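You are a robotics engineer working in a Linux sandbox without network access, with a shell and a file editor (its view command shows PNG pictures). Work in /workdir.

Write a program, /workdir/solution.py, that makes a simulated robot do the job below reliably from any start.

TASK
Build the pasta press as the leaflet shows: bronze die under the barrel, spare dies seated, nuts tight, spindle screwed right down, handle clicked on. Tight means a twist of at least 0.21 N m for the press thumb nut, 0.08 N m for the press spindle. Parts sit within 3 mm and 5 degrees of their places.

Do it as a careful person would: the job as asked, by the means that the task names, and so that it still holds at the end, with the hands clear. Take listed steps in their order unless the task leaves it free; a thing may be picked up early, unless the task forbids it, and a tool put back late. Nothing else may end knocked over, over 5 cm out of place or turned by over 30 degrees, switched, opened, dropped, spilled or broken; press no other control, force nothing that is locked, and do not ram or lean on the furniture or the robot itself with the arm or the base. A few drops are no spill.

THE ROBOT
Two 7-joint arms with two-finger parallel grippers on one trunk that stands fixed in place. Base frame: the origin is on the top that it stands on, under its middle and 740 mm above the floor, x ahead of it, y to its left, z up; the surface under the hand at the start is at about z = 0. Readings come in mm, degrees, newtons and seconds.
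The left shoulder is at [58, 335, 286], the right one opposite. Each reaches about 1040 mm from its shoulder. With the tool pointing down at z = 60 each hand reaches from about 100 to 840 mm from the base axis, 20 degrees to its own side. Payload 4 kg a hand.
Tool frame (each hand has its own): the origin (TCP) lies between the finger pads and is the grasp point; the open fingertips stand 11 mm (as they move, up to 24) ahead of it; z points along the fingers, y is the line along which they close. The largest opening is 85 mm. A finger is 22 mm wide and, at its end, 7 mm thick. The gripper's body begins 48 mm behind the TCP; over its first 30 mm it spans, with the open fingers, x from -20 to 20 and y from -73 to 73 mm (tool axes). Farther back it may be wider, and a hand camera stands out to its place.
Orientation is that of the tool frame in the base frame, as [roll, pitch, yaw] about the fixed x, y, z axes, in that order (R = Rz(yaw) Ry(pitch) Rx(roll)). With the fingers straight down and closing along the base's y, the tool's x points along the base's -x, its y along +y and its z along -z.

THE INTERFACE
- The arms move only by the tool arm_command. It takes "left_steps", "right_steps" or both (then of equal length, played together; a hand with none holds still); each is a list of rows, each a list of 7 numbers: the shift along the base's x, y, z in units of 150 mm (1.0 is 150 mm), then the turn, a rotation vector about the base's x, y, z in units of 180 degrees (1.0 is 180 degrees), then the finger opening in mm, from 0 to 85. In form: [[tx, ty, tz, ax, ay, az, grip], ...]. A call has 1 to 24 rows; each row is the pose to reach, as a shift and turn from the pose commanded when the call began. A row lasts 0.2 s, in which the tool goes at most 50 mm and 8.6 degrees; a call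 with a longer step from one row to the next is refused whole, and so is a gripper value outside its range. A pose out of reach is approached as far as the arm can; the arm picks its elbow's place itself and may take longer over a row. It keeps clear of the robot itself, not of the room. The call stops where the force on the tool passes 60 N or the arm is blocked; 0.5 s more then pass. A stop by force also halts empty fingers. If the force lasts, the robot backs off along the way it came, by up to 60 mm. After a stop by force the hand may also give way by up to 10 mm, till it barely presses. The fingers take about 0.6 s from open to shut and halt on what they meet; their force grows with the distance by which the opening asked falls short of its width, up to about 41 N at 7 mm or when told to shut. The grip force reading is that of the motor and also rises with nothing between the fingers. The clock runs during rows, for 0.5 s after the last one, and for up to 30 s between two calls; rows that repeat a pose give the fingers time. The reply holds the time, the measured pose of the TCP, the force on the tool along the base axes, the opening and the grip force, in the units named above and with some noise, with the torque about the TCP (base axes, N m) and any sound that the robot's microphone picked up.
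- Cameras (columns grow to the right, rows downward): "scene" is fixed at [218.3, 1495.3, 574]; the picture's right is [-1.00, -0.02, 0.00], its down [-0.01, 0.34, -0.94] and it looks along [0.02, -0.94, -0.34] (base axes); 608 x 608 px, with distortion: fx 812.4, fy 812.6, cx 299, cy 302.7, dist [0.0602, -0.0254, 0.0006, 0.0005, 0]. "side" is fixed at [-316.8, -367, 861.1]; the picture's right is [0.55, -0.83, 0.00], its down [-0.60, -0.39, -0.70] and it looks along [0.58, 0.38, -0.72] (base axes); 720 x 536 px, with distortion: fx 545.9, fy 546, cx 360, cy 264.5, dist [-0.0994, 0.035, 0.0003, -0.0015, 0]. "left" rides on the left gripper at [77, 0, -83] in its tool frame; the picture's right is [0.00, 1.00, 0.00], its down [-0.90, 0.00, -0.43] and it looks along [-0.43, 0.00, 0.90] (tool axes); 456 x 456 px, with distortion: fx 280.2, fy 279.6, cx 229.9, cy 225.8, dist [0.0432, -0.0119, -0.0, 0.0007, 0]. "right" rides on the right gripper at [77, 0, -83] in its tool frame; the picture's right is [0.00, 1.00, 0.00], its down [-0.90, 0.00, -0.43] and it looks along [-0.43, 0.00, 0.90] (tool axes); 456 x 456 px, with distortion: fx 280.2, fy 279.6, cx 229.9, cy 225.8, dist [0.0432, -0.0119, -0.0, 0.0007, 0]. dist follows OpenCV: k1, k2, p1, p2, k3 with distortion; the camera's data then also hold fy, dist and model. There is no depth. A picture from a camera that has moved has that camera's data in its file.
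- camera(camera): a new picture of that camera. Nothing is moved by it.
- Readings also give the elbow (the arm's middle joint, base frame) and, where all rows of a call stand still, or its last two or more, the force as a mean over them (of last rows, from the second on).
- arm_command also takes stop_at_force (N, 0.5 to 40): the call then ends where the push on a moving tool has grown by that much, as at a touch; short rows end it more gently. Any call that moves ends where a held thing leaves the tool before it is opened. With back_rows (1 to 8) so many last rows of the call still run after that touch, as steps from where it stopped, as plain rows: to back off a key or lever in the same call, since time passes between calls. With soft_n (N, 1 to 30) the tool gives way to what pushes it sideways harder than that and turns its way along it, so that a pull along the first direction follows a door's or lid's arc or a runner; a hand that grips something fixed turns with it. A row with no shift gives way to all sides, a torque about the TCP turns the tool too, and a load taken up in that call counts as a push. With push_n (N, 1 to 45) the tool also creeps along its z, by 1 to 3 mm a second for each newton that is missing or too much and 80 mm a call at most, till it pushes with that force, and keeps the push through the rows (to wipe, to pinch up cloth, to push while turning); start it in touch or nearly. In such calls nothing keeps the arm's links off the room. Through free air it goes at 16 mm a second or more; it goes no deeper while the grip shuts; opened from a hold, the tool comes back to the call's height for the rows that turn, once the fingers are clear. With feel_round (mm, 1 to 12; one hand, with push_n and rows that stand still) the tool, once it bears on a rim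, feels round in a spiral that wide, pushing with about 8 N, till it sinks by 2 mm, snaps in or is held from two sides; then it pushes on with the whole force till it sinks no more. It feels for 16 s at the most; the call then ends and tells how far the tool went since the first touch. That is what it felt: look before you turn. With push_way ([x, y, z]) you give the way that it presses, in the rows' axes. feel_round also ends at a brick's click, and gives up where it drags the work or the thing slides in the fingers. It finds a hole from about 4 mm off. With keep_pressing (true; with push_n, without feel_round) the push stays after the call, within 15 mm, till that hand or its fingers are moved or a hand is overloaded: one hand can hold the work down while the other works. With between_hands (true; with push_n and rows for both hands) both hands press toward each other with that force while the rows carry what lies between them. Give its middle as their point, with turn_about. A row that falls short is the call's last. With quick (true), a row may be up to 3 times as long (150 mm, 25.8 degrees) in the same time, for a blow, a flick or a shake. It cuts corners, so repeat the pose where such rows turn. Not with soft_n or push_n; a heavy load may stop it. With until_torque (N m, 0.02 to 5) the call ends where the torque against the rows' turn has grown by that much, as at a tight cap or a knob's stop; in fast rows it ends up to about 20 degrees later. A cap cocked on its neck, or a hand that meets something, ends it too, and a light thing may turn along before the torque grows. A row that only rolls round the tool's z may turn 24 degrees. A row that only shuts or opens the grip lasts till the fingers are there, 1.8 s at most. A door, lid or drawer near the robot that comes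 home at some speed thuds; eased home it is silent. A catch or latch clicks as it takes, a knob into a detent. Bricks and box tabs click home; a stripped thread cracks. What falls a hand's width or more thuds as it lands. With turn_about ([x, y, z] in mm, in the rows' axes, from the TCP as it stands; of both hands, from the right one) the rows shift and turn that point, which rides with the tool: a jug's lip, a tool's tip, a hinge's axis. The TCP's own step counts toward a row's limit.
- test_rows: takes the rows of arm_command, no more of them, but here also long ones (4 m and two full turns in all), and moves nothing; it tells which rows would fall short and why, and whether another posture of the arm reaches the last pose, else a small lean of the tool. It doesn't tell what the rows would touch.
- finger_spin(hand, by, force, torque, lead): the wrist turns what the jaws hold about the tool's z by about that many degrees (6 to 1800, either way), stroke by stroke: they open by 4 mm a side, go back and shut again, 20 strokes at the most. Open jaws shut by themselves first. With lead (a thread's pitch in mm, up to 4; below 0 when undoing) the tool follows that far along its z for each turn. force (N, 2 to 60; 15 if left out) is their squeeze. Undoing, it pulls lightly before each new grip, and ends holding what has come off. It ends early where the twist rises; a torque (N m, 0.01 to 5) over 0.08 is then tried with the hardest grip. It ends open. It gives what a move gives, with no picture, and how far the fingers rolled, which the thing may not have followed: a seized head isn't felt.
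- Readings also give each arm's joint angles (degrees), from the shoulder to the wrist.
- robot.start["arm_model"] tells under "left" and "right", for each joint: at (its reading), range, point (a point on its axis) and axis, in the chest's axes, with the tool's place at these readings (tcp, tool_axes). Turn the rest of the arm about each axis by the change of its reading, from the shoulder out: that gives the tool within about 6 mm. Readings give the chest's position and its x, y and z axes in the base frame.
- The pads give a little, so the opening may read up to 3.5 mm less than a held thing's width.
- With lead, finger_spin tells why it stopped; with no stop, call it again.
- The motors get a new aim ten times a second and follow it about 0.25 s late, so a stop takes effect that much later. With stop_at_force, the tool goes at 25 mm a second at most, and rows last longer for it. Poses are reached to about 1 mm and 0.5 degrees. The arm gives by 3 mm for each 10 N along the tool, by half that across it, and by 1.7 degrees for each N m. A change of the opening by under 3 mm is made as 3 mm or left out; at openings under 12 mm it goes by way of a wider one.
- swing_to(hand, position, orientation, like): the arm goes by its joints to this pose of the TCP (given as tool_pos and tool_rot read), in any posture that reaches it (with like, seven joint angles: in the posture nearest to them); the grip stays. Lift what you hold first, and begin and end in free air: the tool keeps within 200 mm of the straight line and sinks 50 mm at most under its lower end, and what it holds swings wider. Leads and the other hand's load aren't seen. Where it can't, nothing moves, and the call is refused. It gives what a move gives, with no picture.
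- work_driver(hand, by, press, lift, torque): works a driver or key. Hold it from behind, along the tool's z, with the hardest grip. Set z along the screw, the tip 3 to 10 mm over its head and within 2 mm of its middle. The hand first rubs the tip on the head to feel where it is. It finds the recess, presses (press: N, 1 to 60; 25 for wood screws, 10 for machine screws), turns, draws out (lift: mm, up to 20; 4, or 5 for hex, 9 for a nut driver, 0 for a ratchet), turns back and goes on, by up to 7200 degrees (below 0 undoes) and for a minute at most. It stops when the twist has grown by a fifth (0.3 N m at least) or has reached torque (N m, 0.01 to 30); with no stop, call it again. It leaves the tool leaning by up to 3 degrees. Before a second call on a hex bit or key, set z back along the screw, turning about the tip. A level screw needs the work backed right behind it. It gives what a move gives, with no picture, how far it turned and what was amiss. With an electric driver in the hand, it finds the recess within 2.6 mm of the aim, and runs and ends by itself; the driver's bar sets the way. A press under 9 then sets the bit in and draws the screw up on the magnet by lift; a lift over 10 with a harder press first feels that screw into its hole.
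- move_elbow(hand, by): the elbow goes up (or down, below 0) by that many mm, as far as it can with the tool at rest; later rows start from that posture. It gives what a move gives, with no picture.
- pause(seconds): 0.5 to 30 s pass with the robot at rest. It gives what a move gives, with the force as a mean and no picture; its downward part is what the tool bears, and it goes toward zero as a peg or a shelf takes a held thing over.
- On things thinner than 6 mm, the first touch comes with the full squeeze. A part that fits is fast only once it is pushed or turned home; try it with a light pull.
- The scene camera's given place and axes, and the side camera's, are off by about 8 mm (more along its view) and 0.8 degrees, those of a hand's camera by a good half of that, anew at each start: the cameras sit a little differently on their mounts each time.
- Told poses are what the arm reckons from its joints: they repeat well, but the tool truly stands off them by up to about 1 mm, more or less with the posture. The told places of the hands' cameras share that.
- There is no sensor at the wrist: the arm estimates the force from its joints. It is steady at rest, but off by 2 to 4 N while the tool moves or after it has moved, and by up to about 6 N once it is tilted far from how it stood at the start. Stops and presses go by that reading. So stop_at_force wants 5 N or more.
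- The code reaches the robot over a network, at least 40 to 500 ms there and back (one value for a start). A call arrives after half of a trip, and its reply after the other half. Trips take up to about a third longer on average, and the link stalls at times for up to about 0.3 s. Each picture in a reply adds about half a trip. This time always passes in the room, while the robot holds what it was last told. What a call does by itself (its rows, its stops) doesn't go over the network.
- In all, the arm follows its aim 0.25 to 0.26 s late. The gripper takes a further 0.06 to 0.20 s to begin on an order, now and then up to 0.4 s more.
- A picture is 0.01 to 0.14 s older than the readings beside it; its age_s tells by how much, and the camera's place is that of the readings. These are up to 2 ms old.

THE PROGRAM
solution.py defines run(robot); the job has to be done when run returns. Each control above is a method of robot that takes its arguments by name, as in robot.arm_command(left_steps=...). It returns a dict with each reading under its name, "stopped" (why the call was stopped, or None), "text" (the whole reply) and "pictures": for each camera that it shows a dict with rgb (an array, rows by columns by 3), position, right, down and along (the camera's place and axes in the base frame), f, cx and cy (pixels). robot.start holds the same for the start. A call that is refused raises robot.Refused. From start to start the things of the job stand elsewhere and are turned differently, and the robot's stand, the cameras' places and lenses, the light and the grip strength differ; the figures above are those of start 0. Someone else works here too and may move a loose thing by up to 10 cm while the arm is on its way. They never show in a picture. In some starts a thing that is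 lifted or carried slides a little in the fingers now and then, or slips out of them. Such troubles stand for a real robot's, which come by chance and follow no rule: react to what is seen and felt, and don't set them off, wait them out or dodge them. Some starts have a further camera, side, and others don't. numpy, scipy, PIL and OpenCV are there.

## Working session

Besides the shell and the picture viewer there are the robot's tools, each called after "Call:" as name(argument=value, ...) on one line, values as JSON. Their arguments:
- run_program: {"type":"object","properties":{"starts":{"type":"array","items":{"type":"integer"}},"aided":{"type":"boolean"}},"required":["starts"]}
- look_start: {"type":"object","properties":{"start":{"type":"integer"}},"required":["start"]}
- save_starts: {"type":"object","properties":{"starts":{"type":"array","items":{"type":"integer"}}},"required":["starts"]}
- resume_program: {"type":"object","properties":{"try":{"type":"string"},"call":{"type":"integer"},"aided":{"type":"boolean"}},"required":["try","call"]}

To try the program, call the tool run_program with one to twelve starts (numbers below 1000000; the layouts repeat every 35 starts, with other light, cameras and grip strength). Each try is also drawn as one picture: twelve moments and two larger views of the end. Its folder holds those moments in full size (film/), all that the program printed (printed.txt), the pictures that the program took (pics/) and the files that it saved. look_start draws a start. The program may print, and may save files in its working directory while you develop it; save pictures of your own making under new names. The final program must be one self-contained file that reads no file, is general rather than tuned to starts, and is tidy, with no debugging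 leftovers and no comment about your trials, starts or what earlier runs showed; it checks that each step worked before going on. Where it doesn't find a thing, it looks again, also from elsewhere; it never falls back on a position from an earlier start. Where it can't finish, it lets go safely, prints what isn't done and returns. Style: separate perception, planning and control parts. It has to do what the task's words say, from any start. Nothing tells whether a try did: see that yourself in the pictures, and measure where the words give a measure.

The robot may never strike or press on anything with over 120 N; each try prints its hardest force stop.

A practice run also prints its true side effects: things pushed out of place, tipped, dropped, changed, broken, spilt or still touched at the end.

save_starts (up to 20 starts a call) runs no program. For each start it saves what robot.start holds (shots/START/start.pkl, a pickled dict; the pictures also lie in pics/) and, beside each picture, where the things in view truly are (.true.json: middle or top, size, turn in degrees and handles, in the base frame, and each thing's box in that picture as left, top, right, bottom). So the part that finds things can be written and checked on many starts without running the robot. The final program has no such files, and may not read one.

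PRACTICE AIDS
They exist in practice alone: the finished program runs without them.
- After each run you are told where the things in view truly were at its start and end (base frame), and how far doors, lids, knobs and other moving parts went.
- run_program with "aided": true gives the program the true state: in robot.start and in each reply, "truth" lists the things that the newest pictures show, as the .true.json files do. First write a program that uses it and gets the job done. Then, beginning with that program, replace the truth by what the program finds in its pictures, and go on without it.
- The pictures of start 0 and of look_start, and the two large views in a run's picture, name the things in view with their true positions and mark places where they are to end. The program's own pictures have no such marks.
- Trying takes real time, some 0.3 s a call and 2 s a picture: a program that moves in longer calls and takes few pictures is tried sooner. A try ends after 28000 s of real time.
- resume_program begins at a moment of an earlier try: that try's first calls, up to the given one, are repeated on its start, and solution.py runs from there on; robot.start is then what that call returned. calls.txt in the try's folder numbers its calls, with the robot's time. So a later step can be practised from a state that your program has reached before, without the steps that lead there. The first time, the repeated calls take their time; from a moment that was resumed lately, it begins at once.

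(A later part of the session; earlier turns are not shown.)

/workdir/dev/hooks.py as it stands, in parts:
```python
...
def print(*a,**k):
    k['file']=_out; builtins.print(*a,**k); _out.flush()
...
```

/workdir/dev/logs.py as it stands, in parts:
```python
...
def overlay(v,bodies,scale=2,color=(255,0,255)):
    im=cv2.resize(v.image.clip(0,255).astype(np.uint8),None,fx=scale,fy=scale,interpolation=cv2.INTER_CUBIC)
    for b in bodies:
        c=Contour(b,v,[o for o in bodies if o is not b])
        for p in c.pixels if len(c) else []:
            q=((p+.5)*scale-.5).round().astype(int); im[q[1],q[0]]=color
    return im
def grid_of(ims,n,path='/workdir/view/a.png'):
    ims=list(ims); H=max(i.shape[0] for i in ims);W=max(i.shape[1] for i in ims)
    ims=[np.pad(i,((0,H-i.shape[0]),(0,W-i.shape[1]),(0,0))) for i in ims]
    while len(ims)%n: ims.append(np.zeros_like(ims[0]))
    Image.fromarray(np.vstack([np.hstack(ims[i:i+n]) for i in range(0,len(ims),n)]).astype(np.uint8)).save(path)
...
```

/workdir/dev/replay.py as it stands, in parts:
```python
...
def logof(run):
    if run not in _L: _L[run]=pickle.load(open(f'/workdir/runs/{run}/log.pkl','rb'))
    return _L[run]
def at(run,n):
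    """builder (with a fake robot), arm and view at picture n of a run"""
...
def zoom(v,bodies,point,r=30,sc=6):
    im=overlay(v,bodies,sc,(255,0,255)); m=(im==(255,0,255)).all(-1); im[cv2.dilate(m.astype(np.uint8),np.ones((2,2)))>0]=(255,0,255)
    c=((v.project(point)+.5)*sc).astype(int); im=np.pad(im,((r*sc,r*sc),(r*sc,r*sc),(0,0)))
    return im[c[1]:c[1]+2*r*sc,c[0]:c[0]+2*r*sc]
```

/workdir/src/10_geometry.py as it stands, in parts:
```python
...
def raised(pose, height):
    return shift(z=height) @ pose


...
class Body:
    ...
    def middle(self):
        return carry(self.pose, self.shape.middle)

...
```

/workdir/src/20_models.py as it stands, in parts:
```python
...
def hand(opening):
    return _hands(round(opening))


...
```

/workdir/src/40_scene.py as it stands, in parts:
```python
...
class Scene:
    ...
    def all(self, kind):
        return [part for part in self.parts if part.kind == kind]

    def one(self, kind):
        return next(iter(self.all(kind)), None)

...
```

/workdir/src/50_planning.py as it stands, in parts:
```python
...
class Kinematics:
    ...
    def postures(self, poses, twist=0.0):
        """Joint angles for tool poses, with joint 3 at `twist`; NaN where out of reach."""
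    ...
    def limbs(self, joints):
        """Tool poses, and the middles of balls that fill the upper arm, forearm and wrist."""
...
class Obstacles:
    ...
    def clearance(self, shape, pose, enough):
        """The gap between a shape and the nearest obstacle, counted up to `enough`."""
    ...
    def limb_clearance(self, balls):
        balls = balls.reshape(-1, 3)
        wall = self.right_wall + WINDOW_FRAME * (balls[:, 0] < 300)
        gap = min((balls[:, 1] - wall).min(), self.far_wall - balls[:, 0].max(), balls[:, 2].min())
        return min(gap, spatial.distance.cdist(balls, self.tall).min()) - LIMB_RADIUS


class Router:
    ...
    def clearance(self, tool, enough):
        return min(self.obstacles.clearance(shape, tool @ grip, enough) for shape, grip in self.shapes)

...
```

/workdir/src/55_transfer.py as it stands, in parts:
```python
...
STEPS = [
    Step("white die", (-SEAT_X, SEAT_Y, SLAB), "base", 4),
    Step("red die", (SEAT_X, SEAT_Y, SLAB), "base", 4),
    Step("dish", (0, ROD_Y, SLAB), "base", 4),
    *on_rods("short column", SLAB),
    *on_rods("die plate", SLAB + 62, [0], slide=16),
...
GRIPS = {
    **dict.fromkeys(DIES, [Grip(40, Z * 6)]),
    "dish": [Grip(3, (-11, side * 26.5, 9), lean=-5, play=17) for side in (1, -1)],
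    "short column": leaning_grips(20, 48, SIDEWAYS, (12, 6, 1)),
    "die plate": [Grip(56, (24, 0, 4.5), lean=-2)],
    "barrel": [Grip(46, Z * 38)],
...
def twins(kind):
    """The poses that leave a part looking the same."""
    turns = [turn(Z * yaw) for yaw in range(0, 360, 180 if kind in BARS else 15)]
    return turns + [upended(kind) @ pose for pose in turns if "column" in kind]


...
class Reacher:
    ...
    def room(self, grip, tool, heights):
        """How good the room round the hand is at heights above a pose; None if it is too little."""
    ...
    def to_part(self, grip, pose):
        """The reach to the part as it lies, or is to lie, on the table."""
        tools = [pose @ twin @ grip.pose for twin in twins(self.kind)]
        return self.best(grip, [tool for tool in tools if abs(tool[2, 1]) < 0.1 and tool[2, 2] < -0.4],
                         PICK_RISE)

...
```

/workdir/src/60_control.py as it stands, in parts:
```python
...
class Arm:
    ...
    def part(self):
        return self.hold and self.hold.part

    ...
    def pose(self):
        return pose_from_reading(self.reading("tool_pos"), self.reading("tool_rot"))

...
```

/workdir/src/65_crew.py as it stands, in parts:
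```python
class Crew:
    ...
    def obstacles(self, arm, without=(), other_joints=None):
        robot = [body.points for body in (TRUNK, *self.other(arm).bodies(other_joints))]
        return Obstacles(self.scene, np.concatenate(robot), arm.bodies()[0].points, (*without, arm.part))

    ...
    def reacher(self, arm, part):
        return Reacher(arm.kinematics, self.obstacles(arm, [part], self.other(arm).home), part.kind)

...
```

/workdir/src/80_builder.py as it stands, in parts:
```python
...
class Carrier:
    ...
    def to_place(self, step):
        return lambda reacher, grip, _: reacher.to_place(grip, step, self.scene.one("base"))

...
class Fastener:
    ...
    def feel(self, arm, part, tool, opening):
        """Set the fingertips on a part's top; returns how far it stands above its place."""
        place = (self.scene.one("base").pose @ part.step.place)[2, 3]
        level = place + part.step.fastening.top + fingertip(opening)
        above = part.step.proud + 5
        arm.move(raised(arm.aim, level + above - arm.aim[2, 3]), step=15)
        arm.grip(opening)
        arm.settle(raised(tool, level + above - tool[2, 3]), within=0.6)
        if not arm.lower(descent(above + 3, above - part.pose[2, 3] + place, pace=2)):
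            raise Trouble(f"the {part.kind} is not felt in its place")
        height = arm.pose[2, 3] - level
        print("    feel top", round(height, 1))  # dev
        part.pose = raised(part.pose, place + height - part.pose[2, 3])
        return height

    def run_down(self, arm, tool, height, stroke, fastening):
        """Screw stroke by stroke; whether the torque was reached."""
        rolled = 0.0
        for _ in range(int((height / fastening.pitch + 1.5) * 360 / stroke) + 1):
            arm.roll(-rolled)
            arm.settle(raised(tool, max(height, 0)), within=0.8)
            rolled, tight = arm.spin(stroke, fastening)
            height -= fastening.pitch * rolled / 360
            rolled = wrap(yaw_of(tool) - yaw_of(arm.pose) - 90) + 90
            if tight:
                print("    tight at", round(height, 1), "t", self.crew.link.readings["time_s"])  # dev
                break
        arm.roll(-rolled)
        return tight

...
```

```bash
cd /workdir; echo "== 11"; awk '/^STEP nut/{f=1} /^STEP spindle/{f=0} f' runs/023_start11/dev.txt | grep -v 'STOP.*stopped in row' | cut -c1-130 | head -48;  echo "== 14"; awk '/^STEP nut/{f=1} /^STEP spindle/{f=0} f' runs/023_start14/dev.txt | grep -E 'feel|nut:|tight|insert|fasten'; for s in 4 5 6 7 9 10 12; do echo $s $(awk '/^STEP nut/{f=1} /^STEP handle/{f=0} f' runs/023_start$s/dev.txt | grep -E 'feel top|tight' | sed 's/ t .*//; s/feel top/f/; s/tight at/T/'); done
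```

```text
== 11
STEP nut 1074.6 call 524
  plan right 35.3 cost 0.0 [ 37.  24.  -0. 107.   0.  49. -67.]
    confirm nut 0.73 0.88 [-1.   1.1  0. ] err[-0.2 -0.5 -0.5]
    hold 0.62 [0.1 0.1 0. ] bias [-0.4 -0.   0.4] [ 0.  -0.2 -0. ] err[-0.2 -0.  -0.5]
    held 0.73 of 0.62 [-0.8 -0.3  0.4] [-0.  -0.7  0. ] err[ 0.6  0.1 -0.2] tilt1
    q 0.58 580    press [-0.3 -0.3] 0.2 err[ 0.7 -0.8  0. ] yaw0.5
    insert True above -0.2 [0.1 0.1] [1.5 0.6 0.7]
    q 0.55 768    press [0.1 0.1] 0.07 err[ 0.9 -0.7  0. ] yaw0.5
    fitted nut 0.43 86 [0.  0.1] 0.0 err[-0.   0.1  0. ] 1.0
  fasten right 170 17.1 [57. 34.  0. 62.  0. 84. 34.]
    q 0.55 773    press [-0.  -0.2] -0.01 err[ 0.8 -0.9  0. ] yaw0.5
    fitted nut 0.43 86 [ 0.1 -0. ] 0.0 err[ 0.  -0.1  0. ] 1.0
    feel top 7.6
    STOP 620 finger_spin the twist at the wrist rose to the torque asked for
    tight at 0.1 t 1353.0
nut: the nut is not felt in its place
   recover right [352.6 132.1 241. ] 15.9 t 1366.0 call 628
    q 0.51 2288    press [-0.1 -0.3] -0.24 err[ 0.7 -1.1  0. ] yaw0.3
    found [] lacks []
  fasten right 170 17.1 [57. 34. -0. 62.  0. 84. 34.]
    q 0.49 749    press [0.1 0.3] 0.1 err[ 0.8 -0.8  0. ] yaw0.4
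    fitted nut 0.14 86 [ 0.2 -0.6] -0.0 err[ 0.4 -0.7  8.1] 0.82728511095047
    feel top 0.0
    STOP 656 finger_spin the twist at the wrist rose to the torque asked for
    tight at 0.0 t 1426.6
nut: the nut is not felt in its place
   recover right [353.2 131.9 241.2] 15.5 t 1436.2 call 662
    q 0.54 2286    press [-0.1 -0.1] -0.05 err[ 0.6 -1.   0. ] yaw0.3
    found [] lacks []
  fasten right 170 17.1 [57. 34.  0. 62.  0. 84. 34.]
    q 0.52 739    press [0.1 0. ] 0.09 err[ 0.8 -0.9  0. ] yaw0.4
    fitted nut 0.35 66 [-0.2  0.6] 0.0 err[ 0.1 -0.2  0.5] 0.9999306201934814
    feel top 0.0
    STOP 689 finger_spin the twist at the wrist rose to the torque asked for
    tight at 0.0 t 1497.0
nut: the nut is not felt in its place
   recover right [352.8 132.3 241.1] 15.5 t 1505.1 call 694
    q 0.54 2285    press [-0.  -0.1] 0.02 err[ 0.7 -1.   0. ] yaw0.4
    found [] lacks []
  fasten right 170 17.1 [57. 34. -0. 62.  0. 84. 34.]
    q 0.55 772    press [ 0.2 -0. ] -0.01 err[ 0.9 -1.1  0. ] yaw0.4
    fitted nut 0.35 66 [0.1 0.1] -0.0 err[ 0.3 -0.2  0.5] 1.0
nut: the nut is not felt in its place
   recover right [353.3 131.9 241.1] 15.5 t 1547.5 call 715
    q 0.56 2278    press [-0.1  0. ] -0.06 err[ 0.8 -1.   0. ] yaw0.4
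    found [] lacks []
  fasten right 170 17.1 [57. 34. -0. 62.  0. 84. 34.]
    q 0.54 741    press [0.3 0.1] 0.09 err[ 1. -1.  0.] yaw0.5
== 14
    insert True above -0.3 [ 1.  -0.5] [-0.1  1.5 -0.2]
  fasten right 170 16.9 [ 63.  24.  -0.  79.  -0.  77. 128.]
    feel top 7.4
    tight at -0.2 t 1372.6
nut: the nut is not felt in its place
  fasten right 170 16.9 [ 63.  24.   0.  79.  -0.  77. 128.]
    feel top -0.1
    tight at -0.1 t 1444.8
    feel top 0.0
    insert True above -0.6 [1.2 0.2] [ 0.9 -2.  -0.5]
  fasten left 170 17.3 [ 30.  15.  -0.  91.   0.  73. -41.]
    feel top 7.6
    tight at 0.0 t 1747.7
    feel top 0.0
4 f 7.0 T -0.5 f -0.3 f 7.3 T -0.3 f -0.3 f 19.8 T -0.1 f -0.2
5 f 7.4 T -0.2 f 0.0 f 7.4 T -0.2 f 0.1 f 20.3 T 0.4 f 0.2
6 f 7.5 T -0.0 f 0.0 f 7.6 T 0.1 f -0.1 f 20.4 T 0.5 f 0.5
7 f 7.3 T -0.1 f -0.1 f 7.3 T -0.2 f 0.0 f 20.3 T 0.5 f 0.2
9 f 7.3 T -0.2 f -0.3 f 7.2 T -0.4 f -0.5 f 20.2 T 0.3 f 0.3
10 f 7.8 T 0.3 f 0.2 f 7.7 T 0.1 f -0.1 f 20.1 T 0.2 f 0.3
12 f 7.1 T -0.4 f 0.0 f 7.3 T -0.2 f -0.1 f 20.1 T 0.2 f 0.4
```

```bash
cd /workdir; show(){ echo "== $1 $2"; grep -n -B$3 -A$4 -m1 "$2" runs/023_start$1/dev.txt | grep -v 'STOP.*stopped in row' | cut -d- -f2- | cut -c1-170; }; show 10 "met something" 4 7; show 11 "die plate: " 3 7; show 11 "bridge: " 3 7; show 12 "met something" 3 7; show 9 "red die: " 16 3; show 9 "slipped" 5 16; show 14 "handle has slipped" 4 10; show 8 "short column: " 6 5; show 8 "^bronze die: " 2 5; show 8 "bronze die has slipped" 8 8
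```

```text
== 10 met something
    feel top -0.1
STEP spindle 1586.3 call 672
  plan left 24.1 cost 6.8 [ 57.  54.   0.  69. -33.  34.  58.]
    confirm spindle 0.74 0.79 [ 0.4  0.  -3.7] err[-0.4 -0.  -3.4] tilt84
158:spindle: the hand met something beside the spindle
   recover left [ 388.8 -343.8   34.9] 41.6 t 1616.1 call 685
    q 0.56 783    press [0.  2.2] -0.05 err[0.5 0.7 0. ] yaw0.2
    found [] lacks ['handle']
  plan right 17.0 cost 8.8 [ -1.  22.  -0. 125.   7.  33. -95.]
    confirm spindle 0.62 0.73 [-0.5  2.9 -2.6] err[ 0.   2.3 -3.9] tilt84
    hold 0.54 [-1.4  0.8 -0.1] bias [ 0.   0.  -0.4] [0.  0.4 0. ] err[ 0.1  3.7 -3.9] tilt84
    held 0.57 of 0.54 [ 1.2  0.1 -3.5] [0.  1.4 0. ] SLID err[ 1.9 -0.7  2.5] tilt1
== 11 die plate: 
STEP die plate 531.7 call 240
  plan right 31.3 cost 0.0 [78. 40. -0. 90.  0. 48. -2.]
    confirm die plate 0.75 0.7 [ 0.2 -0.1  0. ] err[ 0.2 -0.7  0. ] yaw-0.4
69:die plate: the hand met something beside the die plate
   recover right [164.8 181.1  28.2] 70.3 t 562.3 call 255
    q 0.57 1943    press [1.1 0.5] 0.21 err[ 0.9 -0.9  0. ] yaw0.3
    confirm die plate 0.07 0.0 [1.5 0.  0. ] err[-42.3  70.3   0. ] yaw1.3
    fitted die plate 0.09 452 [-0.5 -0.4] -0.03 err[151.4 -28.7  78. ] yaw15.3 0.027743631973862648
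    found [('die plate', array([203.,  87.,   6.]), np.float32(0.61), 'err[ 0.3 -0.8  0. ] yaw0.4'), ('nut', array([ 277., -214.,    8.]), np.float32(0.31), 'err[ 0.9 -1.
  plan right 28.6 cost 0.0 [ 71.  34.   0. 102.  -0.  41.   6.]
    confirm die plate 0.77 0.76 [0.  0.1 0. ] err[ 0.3 -0.7  0. ] yaw0.4
== 11 bridge: 
STEP bridge 975.0 call 473
  plan right 35.3 cost 0.0 [71. 68. -0. 28.  0. 83. 34.]
    confirm bridge 0.53 0.68 [-0.1  0.1  0. ] err[ 0.1 -0.6  0. ] yaw-0.3
139:bridge: the hand met something over the bridge
   recover right [289.7 334.3  48. ] 50.7 t 988.2 call 480
    q 0.63 873    press [ 0.4 -0.7] 0.18 err[ 1.1 -1.7  0. ] yaw0.4
    found [] lacks []
  plan right 35.3 cost 0.0 [71. 68.  0. 28.  0. 83. 34.]
    confirm bridge 0.56 0.68 [-0.1 -0.   0. ] err[ 0.  -0.8  0. ] yaw-0.3
    hold 0.5 [0.1 0.3 0. ] bias [-0.1 -0.1  0.6] [ 0. -1.  0.] err[ 0.6 -0.7  0. ] yaw-0.4
    held 0.58 of 0.5 [ 0.6 -0.5  0.1] [-0.   0.2  0.1] err[0.1 0.1 0.2] yaw-0.3 tilt1
== 12 met something
STEP spindle 1835.5 call 735
  plan right 31.0 cost 4.3 [ -14.   53.   -0.   64.   10.   77. -147.]
    confirm spindle 0.49 0.74 [ 1.1 -0.2 -2.1] err[ 1.1  1.4 -1.7] tilt84
174:spindle: the hand met something over the spindle
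   recover right [ 576.4 -515.9   63.2] 42.3 t 1858.1 call 743
    q 0.44 157 wider 0.38    press [-0.6  0.1] -0.01 err[ 0.3 -0.5  0. ] yaw-0.1
    found [] lacks []
  plan right 29.4 cost 5.3 [ -19.   45.    0.   79.    3.   58. -136.]
    confirm spindle 0.44 0.75 [0.4 0.3 0.9] err[ 1.  -0.5 -0.5] tilt84
    hold 0.48 [-0.3  0.  -0. ] bias [-0.1  0.1 -1.7] [0.  2.1 0. ] err[ 1.4  0.4 -0.6] tilt84
    held 0.56 of 0.48 [-0.3 -0.  -0.3] [-0. -0. -0.] err[ 1.  -0.6  1.5] tilt1
== 9 red die: 
    held 0.74 of 0.56 [ 1.2 -0.  -1.7] [ 0.  -0.5  0. ] SLID err[-2.  -1.2  2.5] tilt6
    q 0.4 225 wider 0.38    press [-0.   0.7] -0.06 err[-0.   0.5  0. ] yaw-0.2
    insert True above 4.0 [-0.5  0.3] [-0.8 -0.3 -0.4]
    TEXT the left tool went since the first touch: [1.4, 0.5, -1.7]
    feel 2.2 [1.2 0.8]
    insert True above 2.2 [0.2 0.4] [-0.3 -0.4 -0.8]
    TEXT the left tool went since the first touch: [0.7, 0.3, 0.0]
    feel 2.3 [0.7 1.1]
    insert True above 2.3 [1.  1.1] [-0.8 -0.6 -0.6]
    held 0.78 of 0.56 [-0.  -0.1  0.3] [0.  2.7 0. ] SLID err[-0.7 -0.1  1.7] tilt2
    q 0.39 226 wider 0.38    press [0.2 0.1] -0.05 err[0.2 0.6 0. ] yaw-0.3
    insert True above 3.6 [-0.4 -0.2] [ 0.  -0.7 -0.4]
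    TEXT the left tool went since the first touch: [-0.5, 0.1, -0.2]
    feel 3.3 [-0.8 -0.1]
    insert True above 3.3 [-0.8 -0.1] [-0.7 -0.2 -0.1]
37:red die: the red die doesn't go in
   recover left [307.3   1.6 213.3] 39.1 t 351.1 call 143
    q 0.59 1508    press [-0.1 -0.2] 0.05 err[0.1 0.4 0. ] yaw-0.2
    found [] lacks []
== 9 slipped
  plan left 34.4 cost 0.0 [  3.  21.  -0. 126.   0.  32.  34.]
    confirm handle 0.57 0.79 [-1.   0.6  0. ] 
    hold 0.53 [ 0.2  0.2 -0. ] bias [ 0.4 -0.1 -0.1] [-0.   0.8  0.2] 
    STOP 962 swing_to stopped (left hand): the held thing left the tool; 
    TEXT heard: thud
242:handle: the handle has slipped out of the fingers
   recover left [417.1 202.6 260.6] 0.0 t 2237.4 call 962
    q 0.59 1419    press [-0.  -0.2] -0.09 err[0.1 0.2 0. ] yaw-0.4
    fitted handle 0.05 24 [-0.   0.4] 0.01  None
    found [('handle', array([456., 208.,  15.]), np.float32(0.18), '')] lacks []
  plan left 37.4 cost 0.0 [  17.   30.   -0.  110.    0.   40. -102.]
    confirm handle 0.3 0.75 [0.4 0.  0. ] 
    hold 0.32 [-0.4 -0.2 -0. ] bias [ 1.1 -0.1 -1.7] [-0.   2.7 -0.2] 
    held 0.19 search 0.43 of 0.32 [ 0.3  0.7 27.1] [ 0.  -1.6  0.5] SLID 
    held 0.42 of 0.32 [ 0.3 -0.1 -0.7] [0.  0.3 0.2] 
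    q 0.72 394    press [0.1 0. ] 0.02 err[0.2 0.2 0. ] yaw-0.3
    fitted spindle 0.24 5 [-0.4 -0. ] 0.0 err[-0.8 -0.5  0.3] None
    insert False above -2.3 [-0.2 -0.2] [-1.7  0.3  4. ]
    held 0.44 of 0.32 [ 0.   0.2 -0.6] [0.  0.2 0.3] 
    q 0.7 402    press [-0.1  0. ] 0.02 err[0.1 0.2 0. ] yaw-0.3
    fitted spindle 0.45 9 [-0.1 -0. ] 0.0 err[-1.  -0.5  0.3] None
    insert True above -2.3 [-0.7  0.7] [-0.6  0.1  1.5]
== 14 handle has slipped
    confirm handle 0.55 0.74 [ 0.3 -0.8  0. ] 
    hold 0.51 [-0.   0.2 -0. ] bias [ 0.4  0.  -0.6] [-0.   0.9 -0.1] 
    STOP 1127 swing_to stopped (left hand): the held thing left the tool; 
    TEXT heard: thud
275:handle: the handle has slipped out of the fingers
   recover left [367.4 291.8 297.5] 0.0 t 2550.0 call 1127
    q 0.63 1493    press [-0.1 -0.9] -0.02 err[-0.5 -0.4  0. ] yaw0.3
    fitted handle 0.0 0 [0. 0.] 0.0  None
    found [('handle', array([551., 166.,  15.]), np.float32(0.18), '')] lacks []
handle: no hand can take the handle to its place
   recover left [366.2 289.7 289.2] 41.6 t 2572.8 call 1137
    q 0.62 1503    press [0.2 0.1] -0.01 err[-0.3 -0.3  0. ] yaw0.3
    found [] lacks []
handle: no hand can take the handle to its place
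Stopped: the handle could not be fitted
== 8 short column: 
    fitted dish 0.95 56 [-0.2 -0.4] 0.13 err[-0.2  0.6  0. ] yaw0.3 1.0
STEP short column 439.1 call 186
  plan right 33.9 cost 2.7 [ 18.  35.  -0. 113.  -2.  72.  -1.]
    confirm short column 0.7 0.15 [-0.2 -0.1  0. ] err[-0.5 -0.5  0. ]
    hold 0.47 [-0.1  0.   0.1] bias [ 0.4 -0.1  0.5] [-0.   3.4 -0. ] err[-0.6 -0.6 -0. ]
    held 0.34 search 0.57 of 0.47 [15.6 -0.6 16.4] [ 0.1 -2.8  0.1] SLID err[ 1.1 -1.5  1.8] tilt1
48:short column: the short column can't be taken to its place
   recover right [393.9  15.6 322.3] 19.1 t 488.6 call 210
    q 0.75 2049    press [-0.3 -0.5] -0.07 err[ 0.  -0.2  0. ] yaw0.1
    found [] lacks []
  plan right 33.2 cost 2.7 [74. 59. -0. 56. 36. 84. 56.]
    confirm short column 0.63 0.13 [ 0.5 -0.5  0. ] err[ 0.7 -0.5 -0. ]
== 8 ^bronze die: 
    confirm bronze die 0.48 0.95 [ 0.4 -0.6  0. ] err[-0.6 -0.6 -0.5]
    hold 0.68 [-0.9 -0.   0.2] bias [-0.7  0.1  2. ] [0.  1.5 0. ] err[-0.6 -1.6 -0.5]
91:bronze die: no hand can take the bronze die to its place
   recover left [ 301.9 -356.6   98. ] 54.0 t 879.9 call 389
    q 0.54 687    press [0.3 0.6] -0.06 err[0.2 0.6 0. ] yaw0.1
    found [] lacks []
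  plan left 36.1 cost 1.0 [  67.   60.   -0.   48.  -11.   60. -137.]
    confirm bronze die 0.48 0.96 [-0.  -0.1  0. ] err[-1.  -1.3 -0.5]
== 8 bronze die has slipped
bronze die: no hand can take the bronze die to its place
   recover left [ 301.4 -356.4   97.9] 54.0 t 1469.0 call 681
    q 0.55 681    press [ 0. -0.] 0.05 err[0.2 0.7 0. ] yaw0.1
    found [] lacks []
  plan left 36.1 cost 1.0 [  67.   60.    0.   49.  -11.   60. -138.]
    confirm bronze die 0.63 0.96 [0.7 0.6 0. ] err[ 0.  -0.2 -0.5]
    hold 0.64 [-1.5  0.1  0.4] bias [-0.6  0.2  2.1] [0.  1.7 0. ] err[-0.7 -1.8 -0.5]
151:bronze die: the bronze die has slipped out of the fingers
   recover left [ 301.8 -355.6   96.9] 11.9 t 1528.1 call 707
    q 0.57 684    press [0.1 0.3] -0.04 err[0.3 1.  0. ] yaw0.0
    fitted bronze die 0.19 13 [-0.2  0.2] -0.0 err[ 69.8 313.8  84.5] None
    found [('bronze die', array([ 306., -363.,    8.]), np.float32(0.62), 'err[-1.1 -0.5 -0.5]')] lacks []
  plan left 36.1 cost 1.0 [  66.   61.    0.   47.  -11.   61. -137.]
    confirm bronze die 0.47 0.95 [ 0.4 -0.   0. ] err[-0.7 -0.6 -0.5]
    hold 0.65 [-0.9 -0.1  0.2] bias [-0.6  0.1  1.9] [-0.   1.5 -0. ] err[-0.5 -1.5 -0.5]
  plan left 36.1 cost 1.0 [  67.   60.   -0.   48.  -11.   60. -137.]
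```

```bash
cd /workdir; tail -32 runs/023_start9/dev.txt | cut -c1-150; ls runs/023_start9/ov* | tail -12 | tr '\n' ' '; ls runs/023_start14/ov* | tail -3;  python3 - <<'EOF'
exec(open('/workdir/dev/replay.py').read())
for run in ('023_start9','023_start14'):
    L=logof(run)['log']; print([(e['n'],e['call']) for e in L[-32:]])
EOF
```

```text
    q 0.7 402    press [-0.1  0. ] 0.02 err[0.1 0.2 0. ] yaw-0.3
    fitted spindle 0.45 9 [-0.1 -0. ] 0.0 err[-1.  -0.5  0.3] None
    insert True above -2.3 [-0.7  0.7] [-0.6  0.1  1.5]
    q 0.57 841    press [0.1 0.3] 0.08 err[0.2 0.6 0. ] yaw-0.2
    fitted handle 0.45 231 [-0.2  0.1] 0.11  0.7838405966758728
  fasten left 0 17.9 [  41.   16.    0.   76.    0.   88. -125.]
    q 0.52 866    press [ 0.1 -0.1] -0.03 err[0.3 0.5 0. ] yaw-0.3
    fitted handle 0.42 244 [-0.3  0.1] -0.45  0.6330133080482483
handle: the left hand doesn't get to its pose
   recover left [382.2  43.9 324.6] 0.0 t 2360.2 call 1032
    q 0.6 2813    press [-0.2 -0.1] 0.01 err[0.1 0.4 0. ] yaw-0.3
    found [] lacks []
  fasten left 0 17.9 [  41.   16.    0.   76.    0.   88. -125.]
    q 0.55 869    press [0.3 0.1] 0.09 err[0.4 0.4 0. ] yaw-0.2
    fitted handle 0.42 245 [ 0.  -0.1] 0.05  0.6237140893936157
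handle: the left hand doesn't get to its pose
   recover left [382.2  43.8 324.9] 0.0 t 2413.6 call 1059
    q 0.58 2363    press [-0.4  0. ] -0.12 err[0.1 0.5 0. ] yaw-0.3
    found [] lacks []
  fasten left 0 17.9 [  41.   16.    0.   76.    0.   88. -125.]
    q 0.55 868    press [0.3 0.1] 0.11 err[0.4 0.6 0. ] yaw-0.2
    fitted handle 0.45 245 [0. 0.] 0.07  0.6501820087432861
handle: the left hand doesn't get to its pose
   recover left [382.1  43.8 324.8] 0.0 t 2470.9 call 1088
    q 0.58 2351    press [-0.1 -0.2] -0.13 err[0.2 0.5 0. ] yaw-0.3
    found [] lacks []
  fasten left 0 17.9 [  41.   16.    0.   76.    0.   88. -125.]
    q 0.55 864    press [ 0.1 -0. ] -0.01 err[0.3 0.4 0. ] yaw-0.3
    fitted handle 0.42 242 [0.1 0.1] -0.0  0.6355384588241577
handle: the left hand doesn't get to its pose
Stopped: the handle could not be fitted
Not done: handle
runs/023_start9/ov110.jpg runs/023_start9/ov111.jpg runs/023_start9/ov115.jpg runs/023_start9/ov116.jpg runs/023_start9/ov117.jpg runs/023_start9/ov118.jpg runs/023_start9/ov120.jpg runs/023_start9/ov121.jpg runs/023_start9/ov122.jpg runs/023_start9/ov126.jpg runs/023_start9/ov130.jpg runs/023_start9/ov134.jpg runs/023_start14/ov127.jpg
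runs/023_start14/ov132.jpg
runs/023_start14/ov133.jpg
[(103, 907), (104, 914), (105, 919), (106, 926), (107, 938), (108, 941), (109, 944), (110, 949), (111, 959), (112, 966), (113, 969), (114, 972), (115, 977), (116, 987), (117, 993), (118, 998), (119, 1005), (120, 1010), (121, 1019), (122, 1025), (123, 1038), (124, 1043), (125, 1046), (126, 1052), (127, 1065), (128, 1070), (129, 1075), (130, 1081), (131, 1094), (132, 1099), (133, 1104), (134, 1110)]
[(108, 967), (109, 972), (110, 979), (111, 991), (112, 994), (113, 997), (114, 1003), (115, 1013), (116, 1019), (117, 1023), (118, 1028), (119, 1035), (120, 1047), (121, 1050), (122, 1053), (123, 1059), (124, 1069), (125, 1075), (126, 1079), (127, 1084), (128, 1091), (129, 1102), (130, 1105), (131, 1108), (132, 1114), (133, 1124), (134, 1131), (135, 1134), (136, 1137), (137, 1141), (138, 1144), (139, 1147)]
```

```bash
cd /workdir; cat > dev/raws.py <<'EOF'
import sys
exec(open('/workdir/dev/replay.py').read())
# raws.py ncols size RUN:n[:kind[:r]] ...   (picture with the overlay of a kind)
ims=[]; n,size=int(sys.argv[1]),int(sys.argv[2])
for a in sys.argv[3:]:
    p=a.split(':'); b,arm,v=at(p[0],int(p[1])); B=b.scene.all(p[2].replace('_',' ')) if len(p)>2 else []
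    im=zoom(v,B,B[0].middle,r=int(p[3]),sc=3) if len(p)>3 else overlay(v,B,2)
    ims.append(cv2.resize(im,(size,size),interpolation=cv2.INTER_AREA))
grid_of(ims,n)
EOF
python3 dev/raws.py 4 456 023_start9:115:handle 023_start9:116:handle 023_start9:118:handle 023_start9:122:handle 023_start14:134 023_start14:135 023_start14:137:handle 023_start14:138:handle
```

```text
(no output)
```

View /workdir/view/a.png

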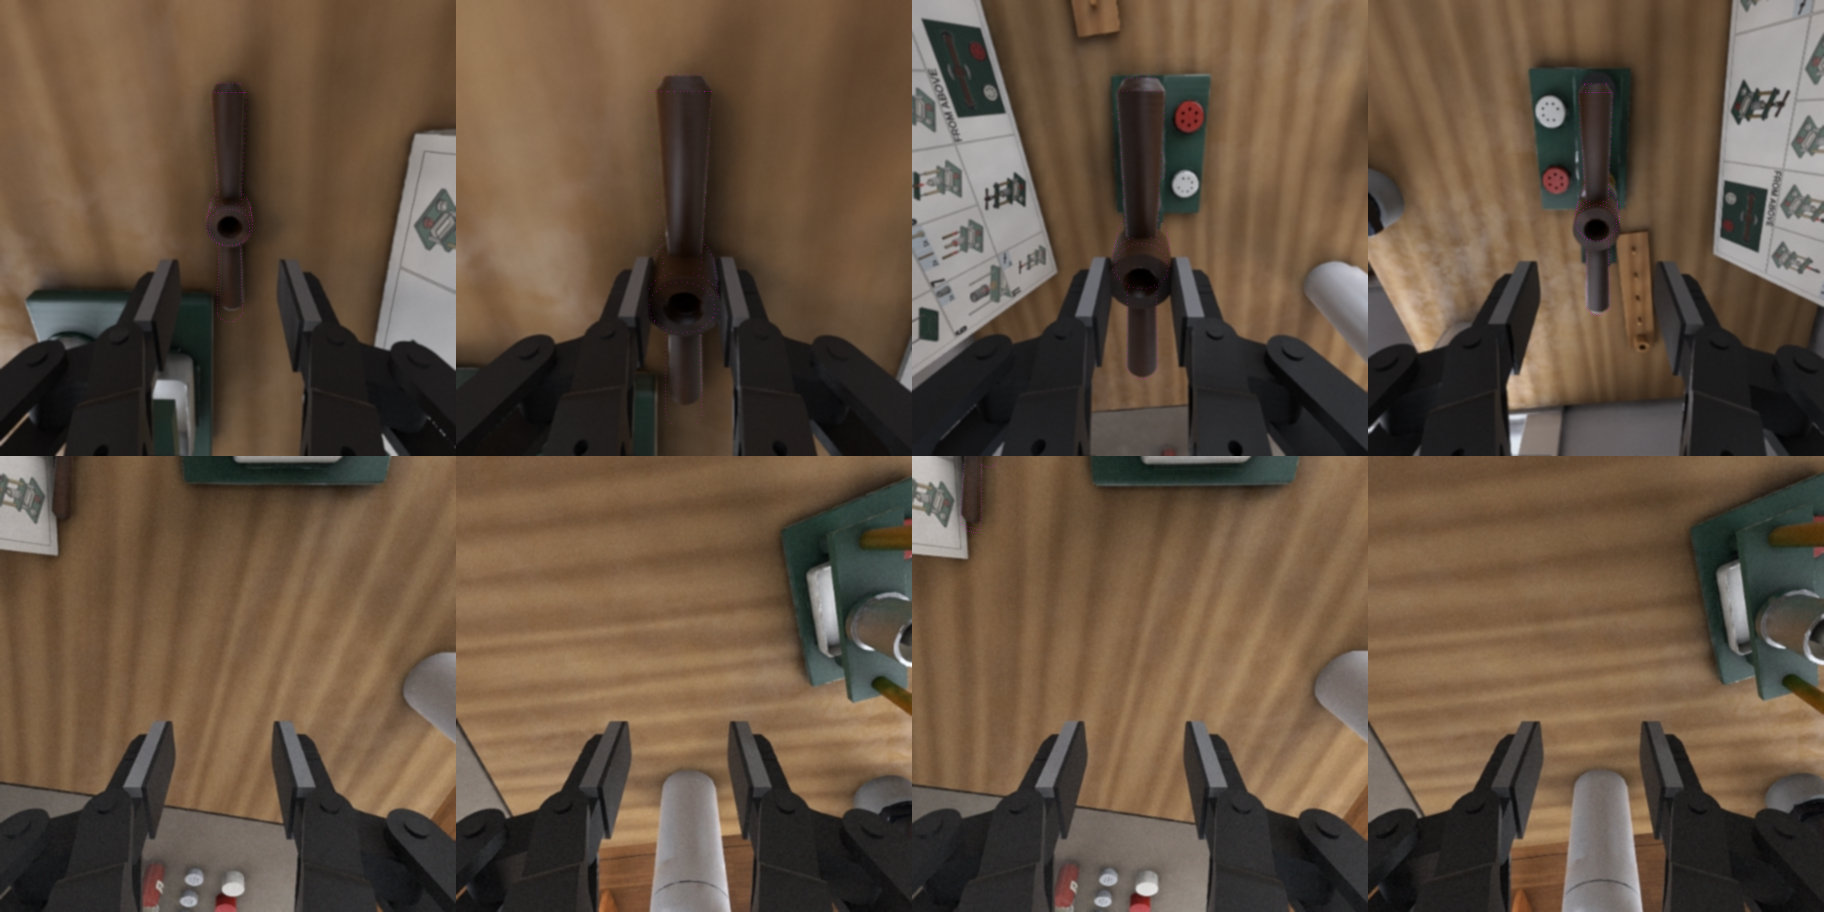

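```bash
cd /workdir; cat > dev/t22.py <<'EOF'
exec(open('/workdir/dev/replay.py').read())
L=logof('023_start8')['log']
n=[e['n'] for e in L if e['call']<389][-1]; b,arm,v=at('023_start8',[e['n'] for e in L if e['call']>389][2])
sc=b.scene; part=sc.one('bronze die'); st=STEPS[6]; print(part.middle, sc.one('base').pose[:3,3])
for a in b.crew.arms:
    r=b.crew.reacher(a,part); g=GRIPS['bronze die'][0]
    A=r.to_part(g,part.pose); B=r.to_place(g,st,sc.one('base')); print(a.name,A and A.merit,B and B.merit)
    place=sc.one('base').pose@st.place
    print([ (round(r.obstacles.clearance(hand(g.opening).tips,place@t@g.pose,9),1),round(min(r.obstacles.clearance(hand(g.opening).upper,raised(place@t@g.pose,h),19) for h in (0,20,50)),1)) for t in twins('bronze die')])
for run in ('023_start8','023_start9','023_start14','014_start2','014_start3','014_start7','014_start0'):
    seen={}
    for e in logof(run)['log']:
        for t in e['truth']:
            if t['tilt']>20 and t['foot_top_z'][0]<5 and 'spindle' not in t['name']: seen.setdefault((t['name'],round(t['tilt']/20)*20),(e['n'],t['centre']))
    print(run,seen)
EOF
python3 dev/t22.py; grep -h -A3 'slipped' runs/023_start{8,14}/dev.txt runs/014_start*/dev.txt | grep -E 'recover|slipped' | cut -c1-120
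```

```text
[ 300.  -362.     7.5] [351.9094351  -45.05489237   0.        ]
left None 15.256795097322186
[(np.float64(3.3), np.float64(-8.5)), (np.float64(3.3), np.float64(0.8)), (np.float64(3.3), np.float64(15.5)), (np.float64(3.3), 19), (np.float64(3.3), np.float64(18.2)), (np.float64(3.3), np.float64(5.8)), (np.float64(3.3), np.float64(-1.8)), (np.float64(3.3), np.float64(5.8)), (np.float64(3.3), np.float64(18.2)), (np.float64(3.3), 19), (np.float64(3.3), np.float64(15.5)), (np.float64(3.3), np.float64(0.8)), (np.float64(3.3), np.float64(-8.5)), (np.float64(3.3), np.float64(0.8)), (np.float64(3.3), np.float64(15.5)), (np.float64(3.3), 19), (np.float64(3.3), np.float64(18.2)), (np.float64(3.3), np.float64(5.8)), (np.float64(3.3), np.float64(-1.8)), (np.float64(3.3), np.float64(5.8)), (np.float64(3.3), np.float64(18.2)), (np.float64(3.3), 19), (np.float64(3.3), np.float64(15.5)), (np.float64(3.3), np.float64(0.8))]
right None 15.256672685351289
[(np.float64(3.3), np.float64(-8.5)), (np.float64(3.3), np.float64(0.8)), (np.float64(3.3), np.float64(15.5)), (np.float64(3.3), 19), (np.float64(3.3), np.float64(18.2)), (np.float64(3.3), np.float64(5.8)), (np.float64(3.3), np.float64(-1.8)), (np.float64(3.3), np.float64(5.8)), (np.float64(3.3), np.float64(18.2)), (np.float64(3.3), 19), (np.float64(3.3), np.float64(15.5)), (np.float64(3.3), np.float64(0.8)), (np.float64(3.3), np.float64(-8.5)), (np.float64(3.3), np.float64(0.8)), (np.float64(3.3), np.float64(15.5)), (np.float64(3.3), 19), (np.float64(3.3), np.float64(18.2)), (np.float64(3.3), np.float64(5.8)), (np.float64(3.3), np.float64(-1.8)), (np.float64(3.3), np.float64(5.8)), (np.float64(3.3), np.float64(18.2)), (np.float64(3.3), 19), (np.float64(3.3), np.float64(15.5)), (np.float64(3.3), np.float64(0.8))]
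023_start8 {}
023_start9 {}
023_start14 {}
red die: the red die has slipped out of the fingers
   recover right [ 385.8 -361.8  289.8] 0.0 t 282.4 call 112
bronze die: the bronze die has slipped out of the fingers
   recover left [ 301.8 -355.6   96.9] 11.9 t 1528.1 call 707
die plate: the die plate has slipped out of the fingers
   recover left [387.5 441.7 181.4] 0.0 t 614.7 call 292
handle: the handle has slipped out of the fingers
   recover left [367.4 291.8 297.5] 0.0 t 2550.0 call 1127Traceback (most recent call last):
  File "/workdir/dev/t22.py", line 12, in <module>
    for e in logof(run)['log']:
             ~~~~~^^^^^
  File "<string>", line 6, in logof
FileNotFoundError: [Errno 2] No such file or directory: '/workdir/runs/014_start2/log.pkl'
```

```bash
cd /workdir; grep -A8 'STEP bronze' runs/023_start8/dev.txt | cut -c1-140; cat > dev/t22.py <<'EOF'
exec(open('/workdir/dev/replay.py').read())
L=logof('023_start8')['log']
b,arm,v=at('023_start8',[e['n'] for e in L if e['call']>389][2])
sc=b.scene; part=sc.one('bronze die'); st=STEPS[6]
print([(p.kind,p.middle.round()) for p in sc.parts if np.linalg.norm(p.middle-part.middle)<200])
for a in b.crew.arms:
    r=b.crew.reacher(a,part); g=GRIPS['bronze die'][0]
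    T=[part.pose@t@g.pose for t in twins('bronze die')][::3]
    print(a.name,[r.room(g,t,[0,30,70]) for t in T]); P=a.kinematics.postures(T); print(P.round()[:3])
    print([round(r.obstacles.limb_clearance(a.kinematics.limbs(p)[1])) for p in P if not np.isnan(p[0])])
EOF
python3 dev/t22.py
```

```text
STEP bronze die 753.9 call 326
  plan left 34.6 cost 1.0 [  66.   61.    0.   47.  -11.   61. -137.]
    confirm bronze die 0.35 0.93 [0.4 0.3 0. ] err[-0.9  0.4 -0.5]
    hold 0.6 [ 0.7 -0.  -0.2] bias [-3.   0.4  2.4] [0.  1.4 0. ] err[-0.4  1.1 -0.5]
  plan left 36.1 cost 1.0 [  67.   60.    0.   48.  -11.   60. -138.]
    confirm bronze die 0.59 0.95 [ 0.2 -0.8  0. ] err[ 0.2  0.2 -0.5]
    hold 0.71 [-0.4  0.   0.1] bias [-2.5  0.2  2. ] [0.  1.9 0. ] err[-0.1  0.6 -0.5]
  plan left 36.1 cost 1.0 [  67.   60.   -0.   48.  -11.   60. -138.]
    confirm bronze die 0.48 0.95 [ 0.4 -0.6  0. ] err[-0.6 -0.6 -0.5]
[('long column', array([ 430., -429.,   60.])), ('long column', array([ 435., -375.,   60.])), ('rack', array([ 435., -375.,   20.])), ('bronze die', array([ 300., -362.,    7.])), ('nut', array([ 409., -195.,    8.])), ('nut', array([ 340., -222.,    8.]))]
left [18.0, 18.0, 18.0, 18.0, 18.0, 18.0, 18.0, 18.0]
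[[nan nan nan nan nan nan nan]
 [nan nan nan nan nan nan nan]
 [nan nan nan nan nan nan nan]]
[]
right [18.0, 18.0, 18.0, 18.0, 18.0, 18.0, 18.0, 18.0]
[[nan nan nan nan nan nan nan]
 [nan nan nan nan nan nan nan]
 [nan nan nan nan nan nan nan]]
[]
```

```bash
cd /workdir; cat > dev/t23.py <<'EOF'
exec(open('/workdir/dev/replay.py').read())
for run,name,call in (('023_start8','red die',112),('023_start8','bronze die',707),('023_start14','die plate',292),('023_start9','press handle',962),('023_start14','press handle',1127)):
    L=logof(run)['log']; i=[k for k,e in enumerate(L) if e['call']>call][0]
    print(run,name)
    for e in L[i-1:i+4]: print('  ',e['n'],e['call'],len(e['truth']),[(t['centre'],t['yaw'],t['tilt']) for t in e['truth'] if t['name']==name])
    print('  ',[l.strip() for l in open(f'/workdir/runs/{run}/calls.txt').readlines()[call-5:call]])
EOF
python3 dev/t23.py; grep -B1 -A2 slipped runs/01[34]_start*/dev.txt | cut -c1-170 | head -30
```

```text
023_start8 red die
   23 109 16 [([313.0, -522.0, 8.0], 12.0, 0)]
   24 116 16 [([383.0, -367.0, 8.0], 78.0, 0)]
   25 119 16 [([383.0, -367.0, 8.0], 78.0, 0)]
   26 122 16 [([383.0, -367.0, 8.0], 78.0, 0)]
   27 127 16 [([383.0, -367.0, 8.0], 78.0, 0)]
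   ['108 272.2 s pause', '109 272.8 s camera', '110 275.4 s arm_command', '111 279.1 s swing_to', '112 282.4 s swing_to']
023_start8 bronze die
   99 706 16 [([301.0, -360.0, 8.0], 27.0, 0)]
   100 712 16 [([307.0, -362.0, 8.0], 26.0, 0)]
   101 715 16 [([307.0, -362.0, 8.0], 26.0, 0)]
   102 718 16 [([307.0, -362.0, 8.0], 26.0, 0)]
   103 723 16 [([307.0, -362.0, 8.0], 26.0, 0)]
   ['703 1521.0 s arm_command', '704 1523.2 s arm_command', '705 1524.7 s pause', '706 1525.3 s camera', '707 1528.1 s arm_command']
023_start14 die plate
   44 290 16 [([361.0, 438.0, 6.0], 8.0, 0)]
   45 296 16 [([365.0, 437.0, 6.0], 8.0, 0)]
   46 299 16 [([365.0, 437.0, 6.0], 8.0, 0)]
   47 302 16 [([365.0, 437.0, 6.0], 8.0, 0)]
   48 307 16 [([365.0, 437.0, 6.0], 8.0, 0)]
   ['288 608.7 s arm_command', '289 610.0 s pause', '290 610.3 s camera', '291 612.5 s arm_command', '292 614.7 s swing_to']
023_start9 press handle
   111 959 16 []
   112 966 16 []
   113 969 16 []
   114 972 16 []
   115 977 16 []
   ['958 2230.7 s pause', '959 2231.0 s camera', '960 2233.2 s arm_command', '961 2235.4 s swing_to', '962 2237.4 s swing_to']
023_start14 press handle
   133 1124 16 []
   134 1131 16 []
   135 1134 16 []
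   136 1137 16 []
   137 1141 16 []
   ['1123 2540.5 s pause', '1124 2540.8 s camera', '1125 2543.1 s arm_command', '1126 2546.4 s swing_to', '1127 2550.0 s swing_to']
```

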